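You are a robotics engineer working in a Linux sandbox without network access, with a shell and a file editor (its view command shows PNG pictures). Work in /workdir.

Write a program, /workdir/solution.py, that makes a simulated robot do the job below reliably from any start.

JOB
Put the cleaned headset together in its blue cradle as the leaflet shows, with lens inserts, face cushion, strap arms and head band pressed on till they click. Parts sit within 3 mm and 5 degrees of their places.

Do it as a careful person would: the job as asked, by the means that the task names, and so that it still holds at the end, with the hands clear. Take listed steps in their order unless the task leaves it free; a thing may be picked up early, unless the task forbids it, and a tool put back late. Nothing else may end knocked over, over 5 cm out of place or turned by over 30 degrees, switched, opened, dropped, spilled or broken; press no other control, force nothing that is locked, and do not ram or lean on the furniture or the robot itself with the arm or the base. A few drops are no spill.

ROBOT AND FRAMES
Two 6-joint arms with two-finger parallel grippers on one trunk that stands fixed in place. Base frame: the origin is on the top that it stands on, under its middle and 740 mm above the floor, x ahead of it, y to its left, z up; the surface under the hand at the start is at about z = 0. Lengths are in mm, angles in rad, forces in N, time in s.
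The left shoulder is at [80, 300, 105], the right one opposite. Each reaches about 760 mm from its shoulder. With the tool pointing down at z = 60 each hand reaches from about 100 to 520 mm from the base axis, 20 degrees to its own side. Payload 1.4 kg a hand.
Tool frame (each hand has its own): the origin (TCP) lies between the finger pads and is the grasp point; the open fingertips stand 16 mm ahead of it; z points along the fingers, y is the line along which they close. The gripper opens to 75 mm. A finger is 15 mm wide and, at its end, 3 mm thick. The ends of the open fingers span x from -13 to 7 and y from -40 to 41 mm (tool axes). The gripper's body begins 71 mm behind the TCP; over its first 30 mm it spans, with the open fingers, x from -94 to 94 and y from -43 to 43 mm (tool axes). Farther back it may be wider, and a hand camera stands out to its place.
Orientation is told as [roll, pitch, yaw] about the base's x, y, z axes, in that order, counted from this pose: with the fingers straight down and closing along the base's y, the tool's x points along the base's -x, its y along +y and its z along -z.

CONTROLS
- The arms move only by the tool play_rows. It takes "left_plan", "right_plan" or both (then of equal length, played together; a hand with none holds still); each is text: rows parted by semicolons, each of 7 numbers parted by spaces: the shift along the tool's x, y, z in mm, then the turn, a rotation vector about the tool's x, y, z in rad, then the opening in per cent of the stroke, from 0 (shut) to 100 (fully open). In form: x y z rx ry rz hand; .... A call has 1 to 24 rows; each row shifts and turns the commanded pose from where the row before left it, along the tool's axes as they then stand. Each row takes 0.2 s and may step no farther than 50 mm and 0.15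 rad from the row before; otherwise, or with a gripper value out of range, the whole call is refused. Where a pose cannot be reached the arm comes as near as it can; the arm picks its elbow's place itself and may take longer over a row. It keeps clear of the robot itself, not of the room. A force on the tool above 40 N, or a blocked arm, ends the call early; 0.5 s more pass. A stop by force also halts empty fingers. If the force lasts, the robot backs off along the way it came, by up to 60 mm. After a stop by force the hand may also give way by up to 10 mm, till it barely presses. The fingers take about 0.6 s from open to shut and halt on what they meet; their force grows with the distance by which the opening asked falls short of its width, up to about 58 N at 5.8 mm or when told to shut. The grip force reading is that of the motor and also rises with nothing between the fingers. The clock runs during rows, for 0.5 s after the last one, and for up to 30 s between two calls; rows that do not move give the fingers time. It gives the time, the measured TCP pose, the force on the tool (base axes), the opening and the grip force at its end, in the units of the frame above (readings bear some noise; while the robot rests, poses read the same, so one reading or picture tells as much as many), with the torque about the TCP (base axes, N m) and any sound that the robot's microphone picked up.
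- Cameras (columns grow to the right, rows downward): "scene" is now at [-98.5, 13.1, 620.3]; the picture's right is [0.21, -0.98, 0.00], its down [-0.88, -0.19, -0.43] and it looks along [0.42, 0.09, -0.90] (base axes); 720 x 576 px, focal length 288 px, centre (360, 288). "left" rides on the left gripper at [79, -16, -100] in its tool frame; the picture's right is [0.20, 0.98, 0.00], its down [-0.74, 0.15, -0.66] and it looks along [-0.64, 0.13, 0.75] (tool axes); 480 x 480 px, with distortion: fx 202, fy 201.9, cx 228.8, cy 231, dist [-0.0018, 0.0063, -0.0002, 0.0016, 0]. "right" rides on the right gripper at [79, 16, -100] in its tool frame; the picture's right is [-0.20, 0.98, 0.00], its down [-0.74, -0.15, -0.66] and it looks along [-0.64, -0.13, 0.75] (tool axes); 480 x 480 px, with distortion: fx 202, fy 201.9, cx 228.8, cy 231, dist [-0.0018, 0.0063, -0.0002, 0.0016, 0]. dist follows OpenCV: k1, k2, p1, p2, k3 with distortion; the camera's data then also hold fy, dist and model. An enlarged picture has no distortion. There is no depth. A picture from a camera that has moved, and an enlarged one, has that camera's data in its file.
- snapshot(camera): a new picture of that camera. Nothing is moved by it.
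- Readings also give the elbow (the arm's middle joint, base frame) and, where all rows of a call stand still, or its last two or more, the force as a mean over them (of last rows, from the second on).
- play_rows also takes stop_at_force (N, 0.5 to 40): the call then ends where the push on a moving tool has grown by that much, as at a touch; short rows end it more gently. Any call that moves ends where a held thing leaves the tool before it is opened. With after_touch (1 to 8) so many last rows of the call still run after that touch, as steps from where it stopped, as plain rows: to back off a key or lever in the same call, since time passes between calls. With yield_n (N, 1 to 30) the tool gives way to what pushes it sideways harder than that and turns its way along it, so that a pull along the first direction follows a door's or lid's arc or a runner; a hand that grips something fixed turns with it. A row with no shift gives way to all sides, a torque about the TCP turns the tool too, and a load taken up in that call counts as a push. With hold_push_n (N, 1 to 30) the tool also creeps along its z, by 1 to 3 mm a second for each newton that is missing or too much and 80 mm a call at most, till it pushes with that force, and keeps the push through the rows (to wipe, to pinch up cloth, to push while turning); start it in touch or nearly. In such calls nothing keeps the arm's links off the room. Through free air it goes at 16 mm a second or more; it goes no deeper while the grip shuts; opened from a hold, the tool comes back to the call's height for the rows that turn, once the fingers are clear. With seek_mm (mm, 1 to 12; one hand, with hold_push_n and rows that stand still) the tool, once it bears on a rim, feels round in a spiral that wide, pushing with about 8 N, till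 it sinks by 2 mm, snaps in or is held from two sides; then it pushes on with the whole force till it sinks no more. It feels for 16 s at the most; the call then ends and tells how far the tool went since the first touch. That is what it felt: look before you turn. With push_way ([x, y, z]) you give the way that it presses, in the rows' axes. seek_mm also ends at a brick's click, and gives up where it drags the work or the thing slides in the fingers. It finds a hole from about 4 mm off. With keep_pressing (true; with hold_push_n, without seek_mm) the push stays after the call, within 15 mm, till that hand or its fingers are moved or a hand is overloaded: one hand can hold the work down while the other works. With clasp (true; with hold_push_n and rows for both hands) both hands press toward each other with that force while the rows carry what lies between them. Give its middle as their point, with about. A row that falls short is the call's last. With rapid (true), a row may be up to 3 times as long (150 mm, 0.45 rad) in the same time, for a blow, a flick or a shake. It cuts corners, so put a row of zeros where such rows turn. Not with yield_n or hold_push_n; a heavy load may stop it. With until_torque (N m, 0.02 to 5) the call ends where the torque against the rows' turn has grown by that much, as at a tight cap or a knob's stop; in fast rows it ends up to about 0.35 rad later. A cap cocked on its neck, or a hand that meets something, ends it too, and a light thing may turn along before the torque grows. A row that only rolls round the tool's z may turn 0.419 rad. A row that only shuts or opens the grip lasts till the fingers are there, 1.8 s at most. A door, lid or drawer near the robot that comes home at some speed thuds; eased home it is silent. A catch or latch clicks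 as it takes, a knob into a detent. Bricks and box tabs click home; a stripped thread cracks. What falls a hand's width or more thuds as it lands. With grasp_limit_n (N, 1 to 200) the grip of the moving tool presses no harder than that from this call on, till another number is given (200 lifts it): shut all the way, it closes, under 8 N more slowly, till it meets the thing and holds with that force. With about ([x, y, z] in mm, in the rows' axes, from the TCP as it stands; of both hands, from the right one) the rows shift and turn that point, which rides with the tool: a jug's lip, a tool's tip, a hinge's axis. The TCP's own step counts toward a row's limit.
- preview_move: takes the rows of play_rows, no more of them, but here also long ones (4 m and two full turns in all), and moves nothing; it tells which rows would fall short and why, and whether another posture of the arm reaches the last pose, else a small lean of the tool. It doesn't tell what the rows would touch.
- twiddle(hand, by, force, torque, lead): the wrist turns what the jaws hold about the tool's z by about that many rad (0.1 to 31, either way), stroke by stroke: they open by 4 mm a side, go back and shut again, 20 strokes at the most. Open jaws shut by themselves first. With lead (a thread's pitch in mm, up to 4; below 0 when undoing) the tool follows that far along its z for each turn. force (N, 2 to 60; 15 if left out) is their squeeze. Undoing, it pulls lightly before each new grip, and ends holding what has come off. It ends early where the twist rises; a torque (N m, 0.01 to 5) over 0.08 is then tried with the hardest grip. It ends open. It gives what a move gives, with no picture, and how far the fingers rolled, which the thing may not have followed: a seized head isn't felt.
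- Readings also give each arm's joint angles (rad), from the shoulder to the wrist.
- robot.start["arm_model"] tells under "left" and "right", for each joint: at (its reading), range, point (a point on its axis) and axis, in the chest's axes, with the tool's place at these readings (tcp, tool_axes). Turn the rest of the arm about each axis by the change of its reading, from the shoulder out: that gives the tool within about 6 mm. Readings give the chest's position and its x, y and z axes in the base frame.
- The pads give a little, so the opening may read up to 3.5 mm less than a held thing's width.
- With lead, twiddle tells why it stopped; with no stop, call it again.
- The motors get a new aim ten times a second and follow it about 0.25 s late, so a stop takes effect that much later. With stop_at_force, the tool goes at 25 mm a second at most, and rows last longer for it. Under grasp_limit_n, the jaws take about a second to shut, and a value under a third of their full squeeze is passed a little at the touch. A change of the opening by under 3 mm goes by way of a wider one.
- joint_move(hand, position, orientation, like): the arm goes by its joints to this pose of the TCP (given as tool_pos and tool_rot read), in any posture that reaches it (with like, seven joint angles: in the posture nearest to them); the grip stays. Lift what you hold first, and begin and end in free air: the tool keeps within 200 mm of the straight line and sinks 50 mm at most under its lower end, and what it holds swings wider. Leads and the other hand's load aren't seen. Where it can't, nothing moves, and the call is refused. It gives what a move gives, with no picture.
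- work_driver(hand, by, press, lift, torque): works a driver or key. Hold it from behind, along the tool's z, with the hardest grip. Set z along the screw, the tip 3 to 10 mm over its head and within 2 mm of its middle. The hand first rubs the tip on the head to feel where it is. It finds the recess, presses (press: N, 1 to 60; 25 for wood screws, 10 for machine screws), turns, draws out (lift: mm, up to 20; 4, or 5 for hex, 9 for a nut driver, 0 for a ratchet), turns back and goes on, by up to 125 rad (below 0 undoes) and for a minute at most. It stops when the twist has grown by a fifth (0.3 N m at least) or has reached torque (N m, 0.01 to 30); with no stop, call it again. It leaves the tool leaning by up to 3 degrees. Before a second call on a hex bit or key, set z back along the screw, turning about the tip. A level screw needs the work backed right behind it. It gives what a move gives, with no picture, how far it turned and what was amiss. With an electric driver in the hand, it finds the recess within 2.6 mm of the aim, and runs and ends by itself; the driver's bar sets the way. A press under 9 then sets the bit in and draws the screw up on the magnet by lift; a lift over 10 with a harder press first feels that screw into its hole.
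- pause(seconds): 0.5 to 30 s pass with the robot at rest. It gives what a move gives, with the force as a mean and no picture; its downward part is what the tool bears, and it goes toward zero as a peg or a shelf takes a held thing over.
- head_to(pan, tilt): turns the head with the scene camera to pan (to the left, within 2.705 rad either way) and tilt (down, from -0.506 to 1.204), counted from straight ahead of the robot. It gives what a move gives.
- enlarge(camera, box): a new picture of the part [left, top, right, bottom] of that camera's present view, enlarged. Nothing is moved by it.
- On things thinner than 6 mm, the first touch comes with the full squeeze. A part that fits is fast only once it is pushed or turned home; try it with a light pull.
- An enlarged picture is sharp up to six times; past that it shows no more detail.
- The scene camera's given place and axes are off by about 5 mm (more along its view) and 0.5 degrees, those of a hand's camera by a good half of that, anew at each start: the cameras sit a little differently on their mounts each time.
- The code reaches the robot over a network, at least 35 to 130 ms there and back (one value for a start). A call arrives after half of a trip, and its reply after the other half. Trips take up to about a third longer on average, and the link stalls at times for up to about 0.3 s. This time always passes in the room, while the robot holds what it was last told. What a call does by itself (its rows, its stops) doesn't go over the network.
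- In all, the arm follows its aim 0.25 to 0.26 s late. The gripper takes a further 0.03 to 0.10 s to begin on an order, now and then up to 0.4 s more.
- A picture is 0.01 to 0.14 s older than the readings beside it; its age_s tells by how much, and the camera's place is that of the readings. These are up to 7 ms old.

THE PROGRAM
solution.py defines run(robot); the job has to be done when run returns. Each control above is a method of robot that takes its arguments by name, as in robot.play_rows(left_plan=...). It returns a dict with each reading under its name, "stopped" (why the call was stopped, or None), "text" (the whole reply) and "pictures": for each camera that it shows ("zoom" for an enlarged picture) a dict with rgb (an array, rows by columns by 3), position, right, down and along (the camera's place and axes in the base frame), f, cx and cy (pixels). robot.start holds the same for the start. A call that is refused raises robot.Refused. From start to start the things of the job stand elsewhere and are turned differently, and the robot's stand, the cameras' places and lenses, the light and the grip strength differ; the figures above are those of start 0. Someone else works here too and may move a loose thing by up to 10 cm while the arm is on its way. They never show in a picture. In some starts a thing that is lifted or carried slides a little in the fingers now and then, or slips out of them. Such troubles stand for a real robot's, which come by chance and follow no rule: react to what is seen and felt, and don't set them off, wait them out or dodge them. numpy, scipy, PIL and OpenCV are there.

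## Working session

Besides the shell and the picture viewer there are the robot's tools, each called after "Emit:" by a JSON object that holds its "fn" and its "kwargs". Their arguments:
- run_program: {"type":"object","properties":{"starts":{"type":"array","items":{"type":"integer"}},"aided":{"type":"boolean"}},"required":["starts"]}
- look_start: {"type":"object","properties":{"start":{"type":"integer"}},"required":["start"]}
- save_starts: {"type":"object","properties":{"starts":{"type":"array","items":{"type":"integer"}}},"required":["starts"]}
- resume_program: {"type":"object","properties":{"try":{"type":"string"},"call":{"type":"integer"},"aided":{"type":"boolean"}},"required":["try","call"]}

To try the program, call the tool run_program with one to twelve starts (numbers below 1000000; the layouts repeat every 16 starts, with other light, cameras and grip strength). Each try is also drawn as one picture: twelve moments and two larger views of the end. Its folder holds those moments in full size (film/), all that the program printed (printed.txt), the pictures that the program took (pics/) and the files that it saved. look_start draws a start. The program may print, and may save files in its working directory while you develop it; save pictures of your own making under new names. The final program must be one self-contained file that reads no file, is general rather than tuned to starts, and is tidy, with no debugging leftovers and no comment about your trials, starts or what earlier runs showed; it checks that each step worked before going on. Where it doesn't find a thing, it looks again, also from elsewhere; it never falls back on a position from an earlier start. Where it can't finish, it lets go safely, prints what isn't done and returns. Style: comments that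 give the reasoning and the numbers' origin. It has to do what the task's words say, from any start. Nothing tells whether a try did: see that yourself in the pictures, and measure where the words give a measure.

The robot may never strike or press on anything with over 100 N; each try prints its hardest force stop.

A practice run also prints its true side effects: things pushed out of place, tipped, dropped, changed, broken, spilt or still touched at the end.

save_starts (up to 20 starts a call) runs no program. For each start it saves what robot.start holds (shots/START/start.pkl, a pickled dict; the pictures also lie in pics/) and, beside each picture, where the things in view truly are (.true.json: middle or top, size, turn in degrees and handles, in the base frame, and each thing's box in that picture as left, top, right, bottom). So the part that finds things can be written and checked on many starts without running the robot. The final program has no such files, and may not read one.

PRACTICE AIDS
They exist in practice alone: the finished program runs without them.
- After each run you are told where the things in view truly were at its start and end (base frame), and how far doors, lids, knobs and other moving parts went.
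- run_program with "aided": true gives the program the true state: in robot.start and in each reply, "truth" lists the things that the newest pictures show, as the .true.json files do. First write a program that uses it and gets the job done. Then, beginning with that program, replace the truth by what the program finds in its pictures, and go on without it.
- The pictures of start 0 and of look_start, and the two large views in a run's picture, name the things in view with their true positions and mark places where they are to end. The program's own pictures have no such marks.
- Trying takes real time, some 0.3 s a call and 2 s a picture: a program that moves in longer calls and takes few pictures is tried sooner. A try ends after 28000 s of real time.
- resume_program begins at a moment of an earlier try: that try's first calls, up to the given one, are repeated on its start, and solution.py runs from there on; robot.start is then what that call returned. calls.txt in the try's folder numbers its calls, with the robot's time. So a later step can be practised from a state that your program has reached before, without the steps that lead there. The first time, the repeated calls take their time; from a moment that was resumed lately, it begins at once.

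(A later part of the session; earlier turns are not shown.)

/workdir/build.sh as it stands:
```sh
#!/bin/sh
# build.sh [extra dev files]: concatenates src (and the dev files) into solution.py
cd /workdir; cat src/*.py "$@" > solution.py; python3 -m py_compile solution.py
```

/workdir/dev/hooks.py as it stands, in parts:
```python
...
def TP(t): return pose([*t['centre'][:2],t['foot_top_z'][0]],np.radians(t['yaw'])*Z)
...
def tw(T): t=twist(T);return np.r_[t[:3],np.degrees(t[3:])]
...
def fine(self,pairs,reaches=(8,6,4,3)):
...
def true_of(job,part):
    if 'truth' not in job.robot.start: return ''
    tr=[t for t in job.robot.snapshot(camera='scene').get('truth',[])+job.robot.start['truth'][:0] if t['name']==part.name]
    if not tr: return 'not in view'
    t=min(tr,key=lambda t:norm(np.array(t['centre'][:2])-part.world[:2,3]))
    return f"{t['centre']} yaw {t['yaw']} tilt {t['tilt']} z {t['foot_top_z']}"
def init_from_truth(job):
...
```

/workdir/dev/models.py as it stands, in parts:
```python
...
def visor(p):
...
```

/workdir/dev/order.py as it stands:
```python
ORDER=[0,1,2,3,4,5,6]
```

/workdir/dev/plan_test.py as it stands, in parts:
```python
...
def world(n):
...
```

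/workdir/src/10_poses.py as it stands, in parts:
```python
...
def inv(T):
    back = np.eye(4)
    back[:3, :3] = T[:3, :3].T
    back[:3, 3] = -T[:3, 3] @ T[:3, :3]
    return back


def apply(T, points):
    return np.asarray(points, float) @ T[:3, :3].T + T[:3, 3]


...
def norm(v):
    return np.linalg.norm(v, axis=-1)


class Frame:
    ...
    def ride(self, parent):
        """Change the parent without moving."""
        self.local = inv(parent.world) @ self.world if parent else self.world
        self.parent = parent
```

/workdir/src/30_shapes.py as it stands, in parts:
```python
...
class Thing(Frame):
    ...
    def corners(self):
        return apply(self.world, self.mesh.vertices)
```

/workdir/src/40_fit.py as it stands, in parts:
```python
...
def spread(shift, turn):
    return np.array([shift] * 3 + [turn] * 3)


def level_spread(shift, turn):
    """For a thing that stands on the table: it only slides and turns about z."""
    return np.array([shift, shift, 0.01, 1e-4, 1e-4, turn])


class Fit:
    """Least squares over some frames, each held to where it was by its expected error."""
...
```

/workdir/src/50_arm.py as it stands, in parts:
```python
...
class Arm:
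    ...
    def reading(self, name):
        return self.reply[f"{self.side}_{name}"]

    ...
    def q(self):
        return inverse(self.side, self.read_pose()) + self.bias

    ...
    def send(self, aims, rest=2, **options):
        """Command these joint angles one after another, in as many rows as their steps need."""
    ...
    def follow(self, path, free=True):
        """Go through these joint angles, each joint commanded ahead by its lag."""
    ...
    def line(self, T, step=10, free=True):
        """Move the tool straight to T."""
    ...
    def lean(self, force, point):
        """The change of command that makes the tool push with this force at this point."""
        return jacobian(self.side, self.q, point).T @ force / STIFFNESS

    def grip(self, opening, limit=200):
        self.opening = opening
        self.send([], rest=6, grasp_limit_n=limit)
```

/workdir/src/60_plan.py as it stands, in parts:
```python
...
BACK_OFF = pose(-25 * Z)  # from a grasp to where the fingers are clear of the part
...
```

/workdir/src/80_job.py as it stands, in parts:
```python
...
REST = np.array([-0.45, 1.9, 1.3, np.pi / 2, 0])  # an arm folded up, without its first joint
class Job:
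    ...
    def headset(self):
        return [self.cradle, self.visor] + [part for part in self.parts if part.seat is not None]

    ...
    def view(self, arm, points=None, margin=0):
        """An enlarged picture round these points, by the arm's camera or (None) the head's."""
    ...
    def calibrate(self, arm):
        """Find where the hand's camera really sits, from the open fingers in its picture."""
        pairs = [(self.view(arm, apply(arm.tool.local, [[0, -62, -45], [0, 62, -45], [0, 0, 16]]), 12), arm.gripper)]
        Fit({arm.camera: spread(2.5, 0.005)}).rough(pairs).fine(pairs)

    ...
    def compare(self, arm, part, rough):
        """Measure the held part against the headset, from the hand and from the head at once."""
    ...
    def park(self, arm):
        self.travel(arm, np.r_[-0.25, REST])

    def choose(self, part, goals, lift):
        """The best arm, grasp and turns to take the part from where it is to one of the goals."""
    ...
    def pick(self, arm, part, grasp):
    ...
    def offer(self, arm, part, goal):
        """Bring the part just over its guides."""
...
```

```bash
cd /workdir; cat src/60_plan.py src/80_job.py
```

```text
# ---------------------------------------------------------------------------
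# The parts, the ways to hold them, and the choice of arm, grasp and path
# ---------------------------------------------------------------------------


def pinch(place, across, lean):
    """The tool with its pads at place, closing along the level direction at angle across from y, leaning forward."""
    return pose(place, across * Z) @ DOWN @ pose(turn=-lean * Y) @ pose(-PAD)


class Grasp:
    def __init__(self, place, across, lean, width, play, cost):
        self.tool = pinch(place, across, lean)  # in the part's frame
        self.width, self.opening, self.cost = width, min(width + 2 * play, STROKE), cost


def grasps(place, acrosses, leans, width, play, cost=0.0):
    """Upright grasps are liked best: the pads then bear evenly and the camera looks down."""
    return [Grasp(place, a, np.radians(lean), width, play, cost + abs(lean) / 30) for a in acrosses for lean in leans]


class Part(Thing):
    """A part of the headset.

    seats: where it may go, in the visor's frame. entry: how far above its seat it first meets its guides.
    mates: its points that meet them. turns: about z, after which it looks the same.
    """

    def __init__(self, name, mesh, seats, entry, mates, turns, holds):
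        super().__init__(name, mesh)
        self.seats, self.entry, self.mates, self.holds = [pose(p) for p in seats], entry, np.array(mates, float), holds
        self.turns = [pose(turn=2 * np.pi * k / turns * Z) for k in range(turns)]
        self.spheres = np.c_[mesh.surface(120), np.full(120, 3)]
        self.seat = None  # set once the part is home


def make_parts():
    """The parts in the leaflet's order. The pads' middle is 7.5 mm from the fingertips' rim."""
    flat, steep = (0, 15, 30, -15), (0, 10, 20, 28, 36, 44, 52, 60)
    ring_mates = [(s * PIN, 0, 0) for s in BOTH]
    lenses = [Part("lens insert", lens_shape(), [(s * BARREL[0], BARREL[1], PLATE) for s in BOTH], BARREL_TOP - PLATE,
                   [(0, 0, 0)], 24, grasps((0, 0, 10), [0], flat, 46, 6)) for _ in range(2)]
    spacer = Part("spacer frame", spacer_shape(), [(0, 0, PLATE)], PIN_TOP - PLATE, ring_mates, 1,
                  grasps((0, 37, 9.5), [0, np.pi], flat, 7.7, 7))
    cushion = Part("face cushion", cushion_shape(), [(0, 0, PLATE + 10)], PIN_TOP - PLATE - 10, ring_mates, 1,
                   grasps((0, 37, 10), [0, np.pi], flat, 12.6, 7))
    straps = [Part("strap arm", strap_shape(), [(s * SOCKET, 0, 23) for s in BOTH], PLATE - 23, [(0, 0, 0)], 2,
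                   grasps((0, 0, 108), [np.pi / 2], steep, 6, 7) + grasps((0, 0, 108), [0], steep, 22, 7, 1.0))
              for _ in range(2)]
    band = Part("head band", band_shape(), [(0, 0, 122)], 21, [(s * SOCKET, 0, 0) for s in BOTH], 2,
                grasps((0, 0, 80), [0], steep, 33.5, 8) + grasps((0, 0, 86.5), [np.pi / 2], steep, 61.8, 7, 1.5))
    return lenses + [spacer, cushion] + straps + [band]


MAST, WALL = 65, 380  # room for the head's mast round the origin; the wall stands farther than this behind the visor
BACK_OFF = pose(-25 * Z)  # from a grasp to where the fingers are clear of the part


def lifted(q, by):
    """The arm swung up at the shoulder, which unlike a straight lift never runs the wrist into its stop."""
    return q - [0, by, 0, 0, 0, 0]


class Room:
    """What an arm has to keep clear of."""

    def __init__(self, arm, other, things, visor):
        self.side, self.other, self.to_visor = arm.side, other.spheres(), inv(visor.world)
        self.tree = cKDTree(np.vstack([apply(thing.world, thing.cloud) for thing in things]))

    def gaps(self, spheres):
        """Each sphere's distance from the nearest thing. The links come first, as from arm_spheres."""
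        centres = spheres[..., :3]
        gap = np.minimum.reduce([
            self.tree.query(centres, distance_upper_bound=100)[0], centres[..., 2],
            WALL - apply(self.to_visor, centres)[..., 1], norm(centres[..., :2]) - MAST,
            (norm(centres[..., None, :] - self.other[:, :3]) - self.other[:, 3]).min(-1) - 25])
        own_foot = norm(centres - arm_base(self.side) + 30 * Z) - 75
        gap[..., len(LINKS):] = np.minimum(gap, own_foot)[..., len(LINKS):]
        return gap - spheres[..., 3]

    def strain(self, tools, width):
        """How awkward these tool poses are, for joints near their ends and things near the arm; inf if unusable."""
        qs = [inverse(self.side, T) for T in tools]
        tightest = min(leeway(q) for q in qs)
        if tightest < 0.07:  # the read angles are up to 0.05 off, and the command goes ahead by the lag
            return np.inf
        hand = hand_spheres(self.side, width)
        spheres = np.array([arm_spheres(self.side, q, hand) for q in qs])
        gaps = self.gaps(spheres)
        if gaps.min() < 0:
            return np.inf
        # The fingertips are placed by sight; farther from them an error of angle adds up.
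        wanted = np.minimum(1.5 + 0.12 * norm(spheres[0, :, :3] - apply(tools[0], PAD)), 30)
        return max(0, 0.25 - tightest) * 12 + max(0, (wanted - gaps).max()) / 3

    def handling(self, T, grasp, lift):
        """The strain of taking up or setting down a part at T."""
        tool = T @ grasp.tool
        return self.strain([tool, tool @ BACK_OFF, raised(tool, lift)], grasp.width + 6)

    def route(self, start, goal, hand):
        """Joint angles from start to goal: the shortest of some ways up, across and down that keeps 25 mm clear."""
        def folded(q, posture):
            return np.r_[q[0], posture, q[4:]]

        def tucked(q, posture):
            return np.r_[q[0], posture, np.pi / 2, 0]

        postures = [(-0.1, 1.7, 1.25), (-0.45, 1.9, 1.3), (-0.3, 1.5, 1.35), (-0.7, 2.0, 1.2), (-0.7, 1.6, 1.35),
                    (0.1, 1.2, 1.35), (-0.9, 2.3, 1.3)]
        ways = [[start, lifted(start, a), lifted(goal, b), goal] for a, b in itertools.product((0, 0.12, 0.3, 0.5), repeat=2)]
        ways += [[start, lifted(start, a), form(start, p), form(goal, p), lifted(goal, b), goal]
                 for a, b in itertools.product((0, 0.2), repeat=2) for p in postures for form in (folded, tucked)]
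        levers = np.array([450, 450, 350, 220, 200, 130])  # mm a rad, about the most that each joint moves anything

        def travel(way):
            return norm(np.diff(way, axis=0) * levers)

        ends = self.gaps(np.array([arm_spheres(self.side, q, hand) for q in (start, goal)]))
        best = (np.inf, None)
        for way in sorted(ways, key=lambda way: travel(way).sum()):
            if any(leeway(q) < min(0.07, leeway(start), leeway(goal)) for q in way):
                continue
            path = np.vstack([np.linspace(a, b, int(length / 22) + 2)[1:]
                              for a, b, length in zip(way, way[1:], travel(way)) if length > 0] + [goal])
            spheres = np.array([arm_spheres(self.side, q, hand) for q in np.vstack([start, path])])
            # Near its ends the path need only be as clear as they are.
            wanted = np.minimum.reduce([np.full(spheres.shape[:2], 25.0)]
                                       + [gap - 3 + 0.3 * norm(spheres[..., :3] - end[:, :3])
                                          for gap, end in zip(ends, spheres[[0, -1]])])
            short = (wanted - self.gaps(spheres)).max()
            if short <= 0:
                return path
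            if short < best[0]:
                best = (short, path)
        if best[0] > 12:
            raise Setback(f"{self.side} arm: no clear way")
        return best[1]


# ---------------------------------------------------------------------------
# The job
# ---------------------------------------------------------------------------

REST = np.array([-0.45, 1.9, 1.3, np.pi / 2, 0])  # an arm folded up, without its first joint


class Job:
    def __init__(self, robot):
        self.robot = robot
        self.arms = [Arm(robot, side) for side in SIDES]
        self.head = Frame(np.eye(4), Frame(camera_pose(robot.start["pictures"]["scene"])))
        self.cradle = Thing("cradle", cradle_shape())
        self.visor = Thing("headset visor", visor_shape(), parent=self.cradle)
        self.leaflet = Thing("leaflet", leaflet_shape())
        self.rack = Thing("slotted block", rack_shape())
        self.parts = make_parts()
        self.known = []

    def other(self, arm):
        return self.arms[arm is self.arms[0]]

    def headset(self):
        return [self.cradle, self.visor] + [part for part in self.parts if part.seat is not None]

    # ----- looking

    def view(self, arm, points=None, margin=0):
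        """An enlarged picture round these points, by the arm's camera or (None) the head's."""
        name, camera = (arm.side, arm.camera) if arm else ("scene", self.head)
        plain = View(self.robot.start["pictures"][name], camera)
        low, high = np.zeros(2), plain.size
        if points is not None:
            pixels = np.clip(plain.pixels(points), 0, plain.size)
            # Keep the picture's own proportions, and enlarge no more than five times.
            half = plain.size * np.clip((np.ptp(pixels, axis=0) / 2 + margin) / plain.size, 0.1, 0.5).max()
            middle = np.clip((pixels.min(0) + pixels.max(0)) / 2, half, plain.size - half)
            low, high = middle - half, middle + half
        picture = self.robot.enlarge(camera=name, box=[int(round(v)) for v in (*low, *high)])["pictures"]["zoom"]
        spheres = np.vstack([a.spheres() + [0, 0, 0, 2] for a in self.arms if a is not arm])
        return View(picture, camera, self.known + ([arm.gripper] if arm else []), spheres)

    def calibrate(self, arm):
        """Find where the hand's camera really sits, from the open fingers in its picture."""
        pairs = [(self.view(arm, apply(arm.tool.local, [[0, -62, -45], [0, 62, -45], [0, 0, 16]]), 12), arm.gripper)]
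        Fit({arm.camera: spread(2.5, 0.005)}).rough(pairs).fine(pairs)

    def sight(self, arm, things, rough):
        """Measure the hand against things on the table, with the hand's camera."""
        view = self.view(arm, np.vstack([thing.corners() for thing in things]), 45 if rough else 25)
        free = {arm.tool: spread(5, 0.02) if rough else spread(2, 0.008)}
        free.update({thing: level_spread(1.5, 0.02) for thing in things if thing.parent is None and thing is not self.cradle})
        pairs = [(view, thing) for thing in things]
        fit = Fit(free).rough(pairs, [arm.gripper]).fine(pairs)
        if not fit.share(things[:1]) > 0.55:
            fit.undo()
            return False
        arm.trust_sight()
        return True

    def feel_for(self, arm, part, view=None):
        """Measure how the part lies in the fingers."""
        pairs = [(view or self.view(arm, part.corners(), 20), part)]
        fit = Fit({part: spread(2, 0.035)}).rough(pairs, [arm.gripper]).fine(pairs)
        return fit.share([part]) > 0.55

    def compare(self, arm, part, rough):
        """Measure the held part against the headset, from the hand and from the head at once."""
        headset = self.headset()
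        points = np.vstack([part.corners(), self.cradle.corners()])
        near, far = self.view(arm, points, 30), self.view(None, points, 10)
        slack = spread(5, 0.02) if rough else spread(2, 0.008)
        fit = Fit({arm.tool: slack, part: spread(1, 0.02), self.head: spread(0.3, 0.0005)})
        Fit({arm.tool: slack}).rough([(near, thing) for thing in headset] + [(far, part)], [arm.gripper, part])
        fit.fine([(view, thing) for view in (near, far) for thing in headset + [part]])
        if fit.share(headset, near) < 0.5 or fit.share([part], far) < 0.5 or not fit.share([part], near) > 0.5:
            fit.undo()
            return False
        arm.trust_sight()
        return True

    # ----- moving

    def room(self, arm, without=()):
        return Room(arm, self.other(arm), [thing for thing in self.known if thing not in without], self.visor)

    def travel(self, arm, goal):
        hand = hand_spheres(arm.side, max(arm.opening, arm.reading("width")))
        if arm.held:
            hand = np.vstack([hand, np.c_[apply(arm.held.local, arm.held.spheres[:, :3]), arm.held.spheres[:, 3]]])
        arm.follow(self.room(arm, [arm.held]).route(arm.q, goal, hand))

    def park(self, arm):
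        self.travel(arm, np.r_[-0.25, REST])

    def choose(self, part, goals, lift):
        """The best arm, grasp and turns to take the part from where it is to one of the goals."""
        best = (np.inf,)
        for arm in self.arms:
            room = self.room(arm, [part])
            for grasp in part.holds:
                take = min((room.handling(part.world @ S, grasp, 28), k) for k, S in enumerate(part.turns))
                if take[0] + grasp.cost >= best[0]:
                    continue
                put = min((room.handling(goal @ S, grasp, lift), g, k) for g, goal in enumerate(goals)
                          for k, S in enumerate(part.turns))
                if take[0] + put[0] + grasp.cost < best[0]:
                    best = (take[0] + put[0] + grasp.cost, arm, grasp, part.turns[take[1]], put[1], part.turns[put[2]])
        return best

    def pick(self, arm, part, grasp):
        things = [part] + ([self.rack] if part.name == "strap arm" else [])
        arm.opening = grasp.opening
        self.travel(arm, lifted(inverse(arm.side, part.world @ grasp.tool @ BACK_OFF), 0.08))
        if not self.sight(arm, things, True):
            raise Setback(f"the {part.name} is not where it was")
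        arm.line(part.world @ grasp.tool @ BACK_OFF)
        self.sight(arm, things, False)
        arm.line(part.world @ grasp.tool @ pose(-4 * Z), 6)
        self.sight(arm, things, False)
        arm.line(part.world @ grasp.tool, 6)
        arm.trim(part.world @ grasp.tool, [PAD], 1.0, 3)
        arm.grip(0)
        part.ride(arm.tool)
        arm.held = part
        arm.line(raised(arm.tool.local, 28), 6)
        self.feel_for(arm, part)

    def offer(self, arm, part, goal):
        """Bring the part just over its guides."""
        def tool_at(height):
            return raised(goal, height) @ inv(part.local)

        self.travel(arm, lifted(inverse(arm.side, tool_at(part.entry + 6)), 0.08))
        self.compare(arm, part, True)
        arm.line(tool_at(part.entry + 8))
        self.compare(arm, part, False)
        arm.line(tool_at(part.entry + 3))
        for _ in range(4):
            arm.trim(tool_at(part.entry + 3), apply(part.local, part.mates), 0.6)
            self.compare(arm, part, False)
            miss = apply(part.world, part.mates) - apply(goal, part.mates)
            if norm(miss[:, :2]).max() < 0.7:
                break
```

```bash
cd /workdir; for f in hooks exp3 order lib m plan_test colstat; do echo "### $f"; cat dev/$f.py; done; ls runs; ls shots/0 shots/0/pics
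```

```text
### hooks


# ===== development hooks
import pickle, time, os
np.set_printoptions(precision=1,suppress=True,linewidth=200)
DBG=dict(n=0,job=None,truth={},save=True)
def TP(t): return pose([*t['centre'][:2],t['foot_top_z'][0]],np.radians(t['yaw'])*Z)
def overlay(view,things,k=1):
    im=cv2.resize((255*(view.rgb/255.)**0.7).astype(np.uint8),None,fx=k,fy=k,interpolation=cv2.INTER_CUBIC)
    for th in things:
        p,n=view.outline(th)
        if not len(p): continue
        px=view.pixels(apply(th.world,p));off,_=view.edges_across(px,n,3)
        for u,r in zip(px,np.abs(off).min(1)):
            cv2.circle(im,tuple(int(v*16) for v in u*k-0.5),10,(0,255,0) if r<1.2 else (255,0,0),-1,cv2.LINE_AA,4)
    return im
def tw(T): t=twist(T);return np.r_[t[:3],np.degrees(t[3:])]
REC=[]
def frames_of(job):
    d=dict(head=job.head,cradle=job.cradle,visor=job.visor,leaflet=job.leaflet,rack=job.rack)
    for i,p in enumerate(job.parts): d[f'p{i}']=p
    for a in job.arms: d[a.side]=a.tool;d[a.side+'cam']=a.camera;d[a.side+'grip']=a.gripper
    return d
def record(fit,pairs):
    job=DBG['job'];F=frames_of(job);N={id(f):k for k,f in F.items()};views=list(dict.fromkeys(v for v,t in pairs))
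    REC.append(dict(n=DBG['n']+1,local={k:f.local for k,f in F.items()},parent={k:N.get(id(f.parent)) for k,f in F.items()},headgiven=job.head.parent.local,
        before={N.get(id(f)):b for f,b in zip(fit.frames,fit.before)},sigma=fit.stiffness**-.5,
        arms={a.side:dict(motors=inverse(a.side,a.read_pose()),cmd=inverse(a.side,a.command),width=a.reading('width')) for a in job.arms},
        views=[dict(png=cv2.imencode('.png',v.rgb)[1],f=v.f,cx=v.centre[0],cy=v.centre[1],cam=N[id(v.camera)],spheres=v.spheres,things=[N.get(id(t)) for t in v.things],fitted=[N.get(id(t)) for u,t in pairs if u is v],share={N.get(id(t)):fit.share([t],v) for u,t in pairs if u is v}) for v in views]))
    with open('views.pkl','ab') as f: pickle.dump(REC.pop(),f)
_init=Job.__init__
def init(self,robot): _init(self,robot);DBG['job']=self
Job.__init__=init
_fine=Fit.fine
def fine(self,pairs,reaches=(8,6,4,3)):
    _fine(self,pairs,reaches)
    if reaches[-1]==3:
        record(self,pairs)
        views=list(dict.fromkeys(v for v,t in pairs));things=list(dict.fromkeys(t for v,t in pairs));ids=[]
        for v in views:
            DBG['n']+=1;ids.append(DBG['n'])
            cv2.imwrite(f"o{DBG['n']:03d}.jpg",overlay(v,[t for u,t in pairs if u is v])[...,::-1],[1,88])
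        print('  fit',ids,' '.join(t.name[:4]+'='+'/'.join(('%.2f'%self.share([t],v)).lstrip('0') for v in views) for t in things),'|',' '.join(str(tw(inv(b)@f.local)) for b,f in list(zip(self.before,self.frames))[:2]))
    return self
Fit.fine=fine
_take=Arm.take_in
def take_in(self,r):
    _take(self,r)
    for k,v in r.items():
        if not k.startswith(('left','right','chest','head pan')) and k not in('clock','text','truth','pictures') and v: print('  >>',r['clock'],k,v)
    for l in r['text'].split('\n'):
        if l.split(':')[0] not in r: print('  >>text',l)
Arm.take_in=take_in
def true_of(job,part):
    if 'truth' not in job.robot.start: return ''
    tr=[t for t in job.robot.snapshot(camera='scene').get('truth',[])+job.robot.start['truth'][:0] if t['name']==part.name]
    if not tr: return 'not in view'
    t=min(tr,key=lambda t:norm(np.array(t['centre'][:2])-part.world[:2,3]))
    return f"{t['centre']} yaw {t['yaw']} tilt {t['tilt']} z {t['foot_top_z']}"
def init_from_truth(job):
    T=job.robot.start['truth'];by=lambda n:[t for t in T if t['name']==n]
    job.cradle.local=raised(TP(by('headset visor')[0]),-8);job.leaflet.local=TP(by('leaflet')[0])@pose([0,-96,0]);job.rack.local=TP(by('slotted block')[0])
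    used={}
    for p in job.parts:
        k=used.get(p.name,0);used[p.name]=k+1;p.local=TP(by(p.name)[k])
        for i,s in enumerate(p.seats):
            if norm((job.visor.world@s)[:3,3]-p.local[:3,3])<5: p.seat=i;p.ride(job.visor)
    job.known=[job.cradle,job.visor,job.leaflet,job.rack]+job.parts
    v=job.view(None,job.cradle.corners(),25)
    P=[(v,t) for t in job.headset()];Fit({job.head:spread(8,.01)}).rough(P).fine(P)
### exp3
def run(robot):
    job=Job(robot);init_from_truth(job)
    for arm in job.arms:
        arm.follow(np.linspace(arm.q,np.r_[arm.q[0],REST],12)[1:]);job.calibrate(arm)
    for part in [job.parts[i] for i in ORDER]:
        free=[k for k in range(len(part.seats)) if not any(o.name==part.name and o.seat==k for o in job.parts)]
        c=job.choose(part,[job.visor.world@part.seats[k] for k in free],part.entry+8)
        if len(c)==1: print('no plan',part.name);continue
        cost,arm,grasp,S1,g,S2=c;k=free[g]
        print('==',part.name,arm.side,'cost %.1f'%cost,'w',grasp.width,'lean %.0f'%np.degrees(np.arccos(-grasp.tool[2,2])),'t',arm.reply['clock'])
        part.local=part.local@S1;goal=job.visor.world@part.seats[k]@S2
        job.pick(arm,part,grasp)
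        print('held w',arm.reading('width'),arm.reading('finger_force'),'vs plan',tw(grasp.tool@part.local),'est',part.world[:3,3],true_of(job,part))
        job.offer(arm,part,goal)
        def rep(tag): print(tag,'t',arm.reply['clock'],'off',tw(inv(goal)@part.world),'F',arm.reading('force'),'w',arm.reading('width'))
        rep('over');print(true_of(job,part))
        arm.line(goal@inv(part.local),3,False);rep('down')
        job.compare(arm,part,False);rep('seen')
        base=arm.aim;n=arm.clicks
        for F in (4,8,12,16,20,25,30):
            if part.name=='spacer frame' and F>4: break
            arm.send([base+arm.lean(-F*Z,apply(part.world,part.mates).mean(0))]);rep(f'press {F}')
            if arm.clicks>n+(len(part.mates)>1): break
        arm.send([arm.q]);job.compare(arm,part,False);rep('seen');print(true_of(job,part))
        arm.grip(grasp.opening);arm.held=None;part.ride(job.visor);part.seat=k
        arm.line(arm.tool.local@BACK_OFF)
        job.park(arm)
        v=job.view(None,np.vstack([part.corners(),job.visor.corners()]),8)
        part.local=part.seats[k]@S2
        Fit({job.visor:level_spread(.3,.003),job.head:spread(.3,.0005)}).fine([(v,t) for t in job.headset()]);rep('final');print(true_of(job,part))
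### order
ORDER=[0,1,2,3,4,5,6]
### lib
import glob,pickle,json,sys,time
for _f in sorted(glob.glob('/workdir/src/*.py')): exec(compile(open(_f).read(),_f,'exec'))
sys.path.insert(0,'/workdir/dev')
from mont import mont
np.set_printoptions(precision=2,suppress=True,linewidth=200)
def start(n): return pickle.load(open(f'/workdir/shots/{n}/start.pkl','rb'))
def truth(n):
    out={}
    for f in glob.glob(f'/workdir/shots/{n}/pics/*.true.json'):
        for t in json.load(open(f))['things']: out[t['name'],tuple(t['centre'])]=t
    return list(out.values())
def TP(t): return pose([*t['centre'][:2],t['foot_top_z'][0] if t['name']=='strap arm' else 0],np.radians(t['yaw'])*Z)
def overlay(view,things,k=1.5):
    im=cv2.resize((255*(view.rgb/255.)**0.7).astype(np.uint8),None,fx=k,fy=k,interpolation=cv2.INTER_CUBIC)
    for th in things:
        p,n=view.outline(th)
        if not len(p): continue
        px=view.pixels(apply(th.world,p));off,_=view.edges_across(px,n,3)
        for u,r in zip(px,np.abs(off).min(1)):
            cv2.circle(im,tuple(int(v*16) for v in u*k-0.5),14,(0,255,0) if r<1.2 else (255,0,0),-1,cv2.LINE_AA,4)
    return im
### m
import sys,glob,cv2
sys.path.insert(0,'/workdir/dev')
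from mont import mont
run=glob.glob(f'/workdir/runs/{sys.argv[1]}*')[0];ids=[]
for a in sys.argv[2].split(','):
    p=a.split('-');ids+=list(range(int(p[0]),int(p[-1])+1))
cols=int(sys.argv[3]) if len(sys.argv)>3 else 4;sz=int(sys.argv[4]) if len(sys.argv)>4 else 400
mont([cv2.imread(f'{run}/o{i:03d}.jpg')[...,::-1] for i in ids],cols,(sz,sz),'/workdir/pics/v.png',ids)
### plan_test
exec(open('/workdir/dev/lib.py').read())
class R: pass
PARK={s:np.array([-0.25,-0.45,1.9,1.3,np.pi/2,0]) for s in SIDES}
class A:
    def __init__(s,side):s.side=side
    def spheres(s):return arm_spheres(s.side,PARK[s.side],hand_spheres(s.side,75))
def world(n):
    T=truth(n);by=lambda nm:[t for t in T if t['name']==nm]
    V=TP(by('headset visor')[0]) if by('headset visor') else pose([365,-130,0],-np.pi/4*Z)
    fixed=[Thing('cradle',cradle_shape(),V),Thing('visor',visor_shape(),V)]
    fixed.append(Thing('leaflet',leaflet_shape(),TP(by('leaflet')[0])@pose([0,-96,0]) if by('leaflet') else V@pose([0,190,0])))
    parts=make_parts();used={}
    for p in parts:
        l=by(p.name);k=used.get(p.name,0);used[p.name]=k+1;p.local=TP(l[min(k,len(l)-1)])
    st=[p for p in parts if p.name=='strap arm'];Rk=st[0].local.copy();Rk[:3,3]=(st[0].local[:3,3]+st[1].local[:3,3])/2*[1,1,0]
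    fixed.append(Thing('rack',rack_shape(),Rk))
    return fixed,parts
if __name__=='__main__':
  arms={s:A(s) for s in SIDES}
  for n in range(16):
    fixed,parts=world(n);V=fixed[1];out=[];taken=[];t0=time.time()
    for p in parts:
        best=(np.inf,);info=[]
        for side in SIDES:
            room=Room(arms[side],arms['left' if side=='right' else 'right'],fixed+[o for o in parts if o is not p],V)
            a=b=np.inf
            for g in p.holds:
                c1=min(room.handling(p.world@S,g,35) for S in p.turns)
                c2,k=min((room.handling(V.world@seat@S,g,p.entry+22),k) for k,seat in enumerate(p.seats) if (p.name,k) not in taken for S in p.turns)
                a=min(a,c1);b=min(b,c2)
                if c1+c2+g.cost<best[0]:best=(c1+c2+g.cost,side,g,k)
            info.append(f'{side[0]}{a:.1f}/{b:.1f}')
        if len(best)>1:
            g=best[2];out.append(f"{p.name[:4]} {best[1][0]} {best[0]:.1f} w{g.width:.0f} l{np.degrees(np.arccos(-g.tool[2,2])):.0f}");k=best[3]
        else: out.append(f'{p.name[:4]} NONE {info}');k=[k for k in range(2) if (p.name,k) not in taken][0]
        taken.append((p.name,k));p.local=V.world@p.seats[k]
    print(n,' | '.join(out),f'{time.time()-t0:.0f}s')
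### colstat
exec(open('/workdir/dev/plan_test.py').read().split("if __name__")[0])
def feats(rgb):
    l=np.log(rgb.astype(np.float32)+8);return np.stack([l[...,0]-l[...,1],l[...,2]-l[...,1],l.mean(-1)],-1)
for n in range(16):
    S=start(n);fixed,parts=world(n)
    if n==7: continue
    cam=Frame(camera_pose(S['pictures']['scene']));v=View(S['pictures']['scene'],cam,fixed+parts)
    P=[(v,t) for t in fixed[:2]+parts];Fit({cam:spread(8,.01)}).rough(P).fine(P,(4,3))
    F=feats(v.rgb);out=[]
    g=np.stack(np.meshgrid(np.arange(100,500,10),np.arange(-200,300,10),[0]),-1).reshape(-1,3);px=v.pixels(g).astype(int);w=np.median(F[px[:,1],px[:,0]],0)
    out.append(f'wood {w}')
    for t in [fixed[0],fixed[1],parts[0],parts[2],parts[3],parts[4],parts[6]]:
        m=v.mask([t])>0
        if t.name=='cradle':m&=v.mask([fixed[1]])==0
        x=F[m]
        if t.name[:4]=='lens': x=x[x[:,0]>np.percentile(x[:,0],55)]
        out.append(f'{t.name[:3]} {np.median(x,0)-w}')
    print(n,' '.join(out))
for n in range(0,16,3):
    S=start(n)
    for s in SIDES:
        F=feats(S['pictures'][s]['rgb'][:200]).reshape(-1,3);k=(F[:,0]-F[:,1]>0.5);print(s,np.median(F[k],0),end=' ')
    print()
002_start0
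003_start1
004_start1
005_start11
005_start4
006_start1
007_start1
008_start1
009_start1
010_start10
011_start11
011_start4
shots/0:
pics
start.pkl

shots/0/pics:
000_left.json
000_left.png
000_left.true.json
000_right.json
000_right.png
000_right.true.json
000_scene.json
000_scene.png
000_scene.true.json
```

View /workdir/start0/pics/000_scene.png

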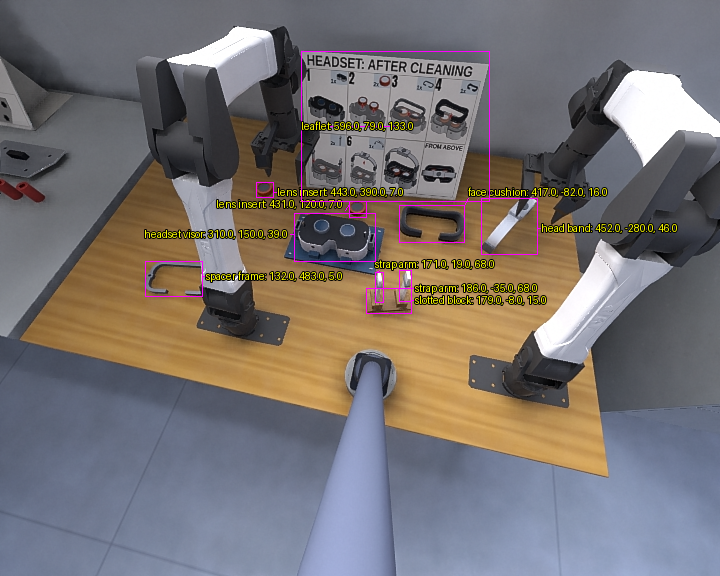

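```bash
cd /workdir; cat > dev/exp4.py <<'E'
def retruth(job,part):
    tr=[t for t in job.robot.snapshot(camera='scene').get('truth',[]) if t['name']==part.name and t['foot_top_z'][0]<15]
    others=[p for p in job.parts if p is not part and p.name==part.name]
    tr=[t for t in tr if all(norm(np.array(t['centre'][:2])-o.world[:2,3])>8 for o in others)]
    if tr: part.local=TP(tr[0])
def run(robot):
    job=Job(robot);init_from_truth(job)
    for arm in job.arms:
        arm.follow(np.linspace(arm.q,np.r_[arm.q[0],REST],12)[1:]);job.calibrate(arm)
    for part in [job.parts[i] for i in ORDER]:
        free=[k for k in range(len(part.seats)) if not any(o.name==part.name and o.seat==k for o in job.parts)]
        for attempt in range(3):
            c=job.choose(part,[job.visor.world@part.seats[k] for k in free],part.entry+8)
            if len(c)==1: break
            cost,arm,grasp,S1,g,S2=c;k=free[g]
            print('==',part.name,arm.side,'cost %.1f'%cost,'w',grasp.width,'lean %.0f'%np.degrees(np.arccos(-grasp.tool[2,2])),'t',arm.reply['clock'])
            part.local=part.local@S1;goal=job.visor.world@part.seats[k]@S2
            try:
                job.pick(arm,part,grasp)
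                if arm.reading('width')>2: break
                arm.held=None;part.ride(None);arm.grip(grasp.opening)
            except Setback as e: print('setback',e)
            job.park(arm);retruth(job,part)
        if len(c)==1: print('no plan',part.name);continue
        print('held w',arm.reading('width'),arm.reading('finger_force'),'vs plan',tw(grasp.tool@part.local),'est',part.world[:3,3],true_of(job,part))
        job.offer(arm,part,goal)
        def rep(tag): print(tag,'t',arm.reply['clock'],'off',tw(inv(goal)@part.world),'F',arm.reading('force'),'w',arm.reading('width'))
        rep('over');print(true_of(job,part))
        arm.line(goal@inv(part.local),3,False);rep('down')
        job.compare(arm,part,False);rep('seen')
        base=arm.aim;n=arm.clicks
        for F in (4,8,12,16,20,25,30,35):
            if part.name=='spacer frame' and F>4: break
            arm.send([base+arm.lean(-F*Z,apply(part.world,part.mates).mean(0))]);rep(f'press {F}')
            if arm.clicks>n+(len(part.mates)>1): break
        arm.send([arm.q]);job.compare(arm,part,False);rep('seen');print(true_of(job,part))
        arm.grip(grasp.opening);arm.held=None;part.ride(job.visor);part.seat=k
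        arm.line(arm.tool.local@BACK_OFF)
        job.park(arm)
        v=job.view(None,np.vstack([part.corners(),job.visor.corners()]),8)
        part.local=part.seats[k]@S2
        Fit({job.visor:level_spread(.3,.003),job.head:spread(.3,.0005)}).fine([(v,t) for t in job.headset()]);rep('final');print(true_of(job,part))
E
./build.sh dev/hooks.py dev/order.py dev/exp4.py; python3 dev/plan_test.py 2>&1 | head -20
```

```text
0 lens l 1.5 w46 l0 | lens l 1.5 w46 l0 | spac l 1.4 w8 l15 | face l 1.3 w13 l30 | stra l 1.9 w22 l28 | stra NONE ['l0.0/0.0', 'r0.0/inf'] | head r 1.7 w34 l52 3s
1 lens l 1.5 w46 l0 | lens l 1.6 w46 l0 | spac l 1.3 w8 l15 | face NONE ['linf/0.0', 'r0.2/0.0'] | stra r 0.9 w6 l28 | stra r 2.2 w22 l36 | head r 1.5 w34 l44 4s
2 lens l 1.5 w46 l0 | lens l 1.5 w46 l0 | spac l 0.6 w8 l0 | face r 1.6 w13 l30 | stra l 1.1 w6 l28 | stra l 1.5 w6 l44 | head l 7.6 w62 l28 4s
3 lens r 1.6 w46 l0 | lens l 2.2 w46 l0 | spac l 1.5 w8 l15 | face r 0.8 w13 l15 | stra r 0.9 w6 l20 | stra r 2.7 w6 l28 | head r 3.0 w62 l44 4s
4 lens l 1.5 w46 l0 | lens l 1.5 w46 l0 | spac l 1.2 w8 l0 | face l 1.9 w13 l30 | stra l 0.7 w6 l20 | stra l 1.3 w6 l28 | head r 1.5 w34 l44 3s
5 lens l 1.5 w46 l0 | lens l 1.5 w46 l0 | spac l 0.5 w8 l0 | face NONE ['linf/0.0', 'r0.2/inf'] | stra r 2.5 w22 l44 | stra NONE ['l0.0/0.0', 'r0.0/inf'] | head l 2.7 w62 l36 3s
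6 lens l 1.5 w46 l0 | lens l 1.5 w46 l0 | spac l 3.2 w8 l15 | face l 1.3 w13 l30 | stra l 1.9 w22 l28 | stra l 3.0 w6 l20 | head r 1.5 w34 l44 3s
7 lens r 2.2 w46 l15 | lens r 1.6 w46 l0 | spac l 1.8 w8 l30 | face r 2.9 w13 l15 | stra r 0.9 w6 l28 | stra r 1.2 w6 l36 | head r 2.7 w62 l36 3s
8 lens l 1.5 w46 l0 | lens l 1.5 w46 l0 | spac l 3.2 w8 l15 | face r 1.3 w13 l30 | stra l 1.9 w22 l28 | stra r 3.3 w22 l44 | head NONE ['linf/0.0', 'r0.0/0.0'] 3s
9 lens l 1.5 w46 l0 | lens l 1.5 w46 l0 | spac l 0.5 w8 l0 | face l 1.3 w13 l30 | stra l 0.7 w6 l20 | stra l 0.7 w6 l20 | head l 9.5 w62 l28 3s
10 lens l 1.5 w46 l0 | lens l 1.6 w46 l0 | spac l 1.3 w8 l15 | face r 1.1 w13 l15 | stra r 0.9 w6 l28 | stra l 2.5 w22 l44 | head r 1.5 w34 l44 4s
11 lens l 1.5 w46 l0 | lens l 1.6 w46 l0 | spac l 1.3 w8 l15 | face r 5.3 w13 l15 | stra r 0.9 w6 l28 | stra l 2.5 w22 l44 | head r 1.5 w34 l44 4s
12 lens l 2.2 w46 l15 | lens l 2.2 w46 l0 | spac NONE ['l0.3/0.4', 'rinf/0.4'] | face NONE ['linf/0.0', 'r0.2/0.0'] | stra r 0.8 w6 l20 | stra r 1.2 w6 l36 | head l 1.7 w34 l52 4s
13 lens l 1.5 w46 l0 | lens l 1.5 w46 l0 | spac l 0.5 w8 l0 | face NONE ['linf/0.0', 'r0.2/0.0'] | stra l 0.9 w6 l28 | stra l 1.3 w6 l36 | head r 1.5 w34 l44 4s
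14 lens l 1.5 w46 l0 | lens l 1.6 w46 l0 | spac NONE ['l0.3/0.4', 'rinf/0.4'] | face r 1.1 w13 l15 | stra r 0.9 w6 l28 | stra r 4.2 w22 l36 | head r 1.5 w34 l44 4s
15 lens l 1.5 w46 l0 | lens l 1.6 w46 l0 | spac l 1.3 w8 l15 | face r 1.1 w13 l15 | stra r 0.9 w6 l28 | stra l 2.5 w22 l44 | head r 1.5 w34 l44 4s
```

Emit:
{"fn": "run_program", "kwargs": {"starts": [10], "aided": true}}

```text
start 10: the program crashed; ended at 411 s after 318 calls; force stops 0; side effects: hs arm1 is still touched; picture: runs/012_start10/film.png
truly, at the start (base frame, mm): spacer frame middle [410.0, 300.0, 5.0], turned -101.0 degrees; lens insert middle [460.0, 118.0, 7.0], turned -82.0 degrees; strap arm middle [316.0, -162.0, 68.0], turned -64.0 degrees; lens insert middle [191.0, 185.0, 7.0], turned 174.0 degrees; strap arm middle [341.0, -213.0, 68.0], turned -64.0 degrees; face cushion middle [435.0, -170.0, 16.0], turned -88.0 degrees; head band middle [369.0, -350.0, 46.0], turned 153.0 degrees; slotted block middle [328.0, -188.0, 15.0], turned -64.0 degrees; headset visor middle [310.0, 50.0, 39.0], turned -90.0 degrees; leaflet middle [619.0, 50.0, 133.0], turned -90.0 degrees
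truly, at the end (base frame, mm): spacer frame middle [310.0, 49.0, 58.0], turned -90.0 degrees; lens insert middle [314.0, 18.0, 60.0], turned -104.0 degrees; strap arm middle [310.0, -42.0, 83.0], turned -91.0 degrees; lens insert middle [314.0, 82.0, 60.0], turned -30.0 degrees; strap arm middle [311.0, 150.0, 78.0], turned -90.0 degrees; face cushion middle [310.0, 50.0, 79.0], turned -90.0 degrees; head band middle [369.0, -350.0, 46.0], turned 153.0 degrees; headset visor middle [310.0, 50.0, 39.0], turned -90.0 degrees; leaflet middle [619.0, 50.0, 133.0], turned -90.0 degrees
ead=.23/.73 lens=.41/.75 lens=.08/.80 spac=.26/.91 face=.44/.86 stra=nan/nan stra=.85/.59 | [ 1.4  0.1 -2.   0.2 -0.2 -0.4] [-0.8 -1.   0.2  0.2  0.3 -0.1]
  fit [104, 105] crad=.20/.95 head=.28/.73 lens=.45/.75 lens=.11/.83 spac=.35/.88 face=.41/.86 stra=nan/nan stra=.85/.72 | [ 0.5  3.4  1.8  0.2 -0.4 -0.5] [-0.6  0.7  0.  -0.1  0.4  0.3]
  fit [106, 107] crad=.35/.95 head=.33/.73 lens=.29/.78 lens=.14/.79 spac=.48/.89 face=.45/.87 stra=nan/nan stra=.88/.66 | [ 0.3  3.   3.4 -0.3 -0.4 -0.4] [-0.8  0.3 -0.2 -0.3  0.5  0.1]
over t 395.8 off [-1.7 -0.1 33.8  1.1 -0.9  1.3] F [-1.4, -7.3, -3.3] w 5.2
[311.0, 152.0, 100.0] yaw -89.0 tilt 2 z [40.0, 161.0]
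down t 400.6 off [-3.4 -0.5 11.1  0.8  0.5  0.7] F [0.4, 10.2, 9.4] w 5.2
  fit [108, 109] crad=.36/.94 head=.15/.73 lens=.31/nan lens=.19/.78 spac=.29/.94 face=.38/.93 stra=.29/nan stra=.89/nan | [-1.1  2.1  1.9 -0.1  0.2  0.4] [-0.5  0.3  0.1  0.1  0.3  0.1]
seen t 400.6 off [-3.4 -0.5 11.1  0.8  0.5  0.7] F [0.4, 10.2, 9.4] w 5.2
press 4 t 402.9 off [-3.8 -1.2  9.8  0.8  0.8  0.7] F [-0.4, 9.1, 12.6] w 5.2
press 8 t 404.1 off [-3.2 -1.8  8.9  0.5  0.7  0.6] F [-1.2, 6.0, 13.9] w 5.2
press 12 t 405.3 off [-2.8 -2.4  8.1  0.4  0.7  0.7] F [-0.6, 5.8, 17.8] w 5.2
press 16 t 406.5 off [-0.8 -2.9  6.6  0.4  0.2  0.7] F [-0.4, -0.5, 18.2] w 5.2
press 20 t 407.7 off [ 1.2 -3.9  4.   0.1 -0.2  0.6] F [-0.6, 2.4, 21.9] w 5.2
press 25 t 408.9 off [ 2.5 -4.5 -1.4 -0.5 -0.7  0.5] F [-1.3, 0.5, 26.1] w 5.2
press 30 t 410.2 off [ 3.  -5.1 -2.8 -0.6 -0.9  0.5] F [-0.6, 5.4, 32.5] w 5.2
  >> 411.2 stopped stopped in row 3 (right hand): the arm was blocked; the commanded pose is now the measured one
  >> 411.2 stops so far 1
  >> 411.2 stopped in row 3 (right hand) the arm was blocked; the commanded pose is now the measured one
Traceback (most recent call last):
  File "solution.py", line 1134, in run
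    arm.send([base+arm.lean(-F*Z,apply(part.world,part.mates).mean(0))]);rep(f'press {F}')
    ~~~~~~~~^^^^^^^^^^^^^^^^^^^^^^^^^^^^^^^^^^^^^^^^^^^^^^^^^^^^^^^^^^^^
  File "solution.py", line 672, in send
    raise Setback(f"{self.side} arm: {self.reply['stopped'] or 'a row fell short'}")
<run_path>.Setback: right arm: stopped in row 3 (right hand): the arm was blocked; the commanded pose is now the measured one
```

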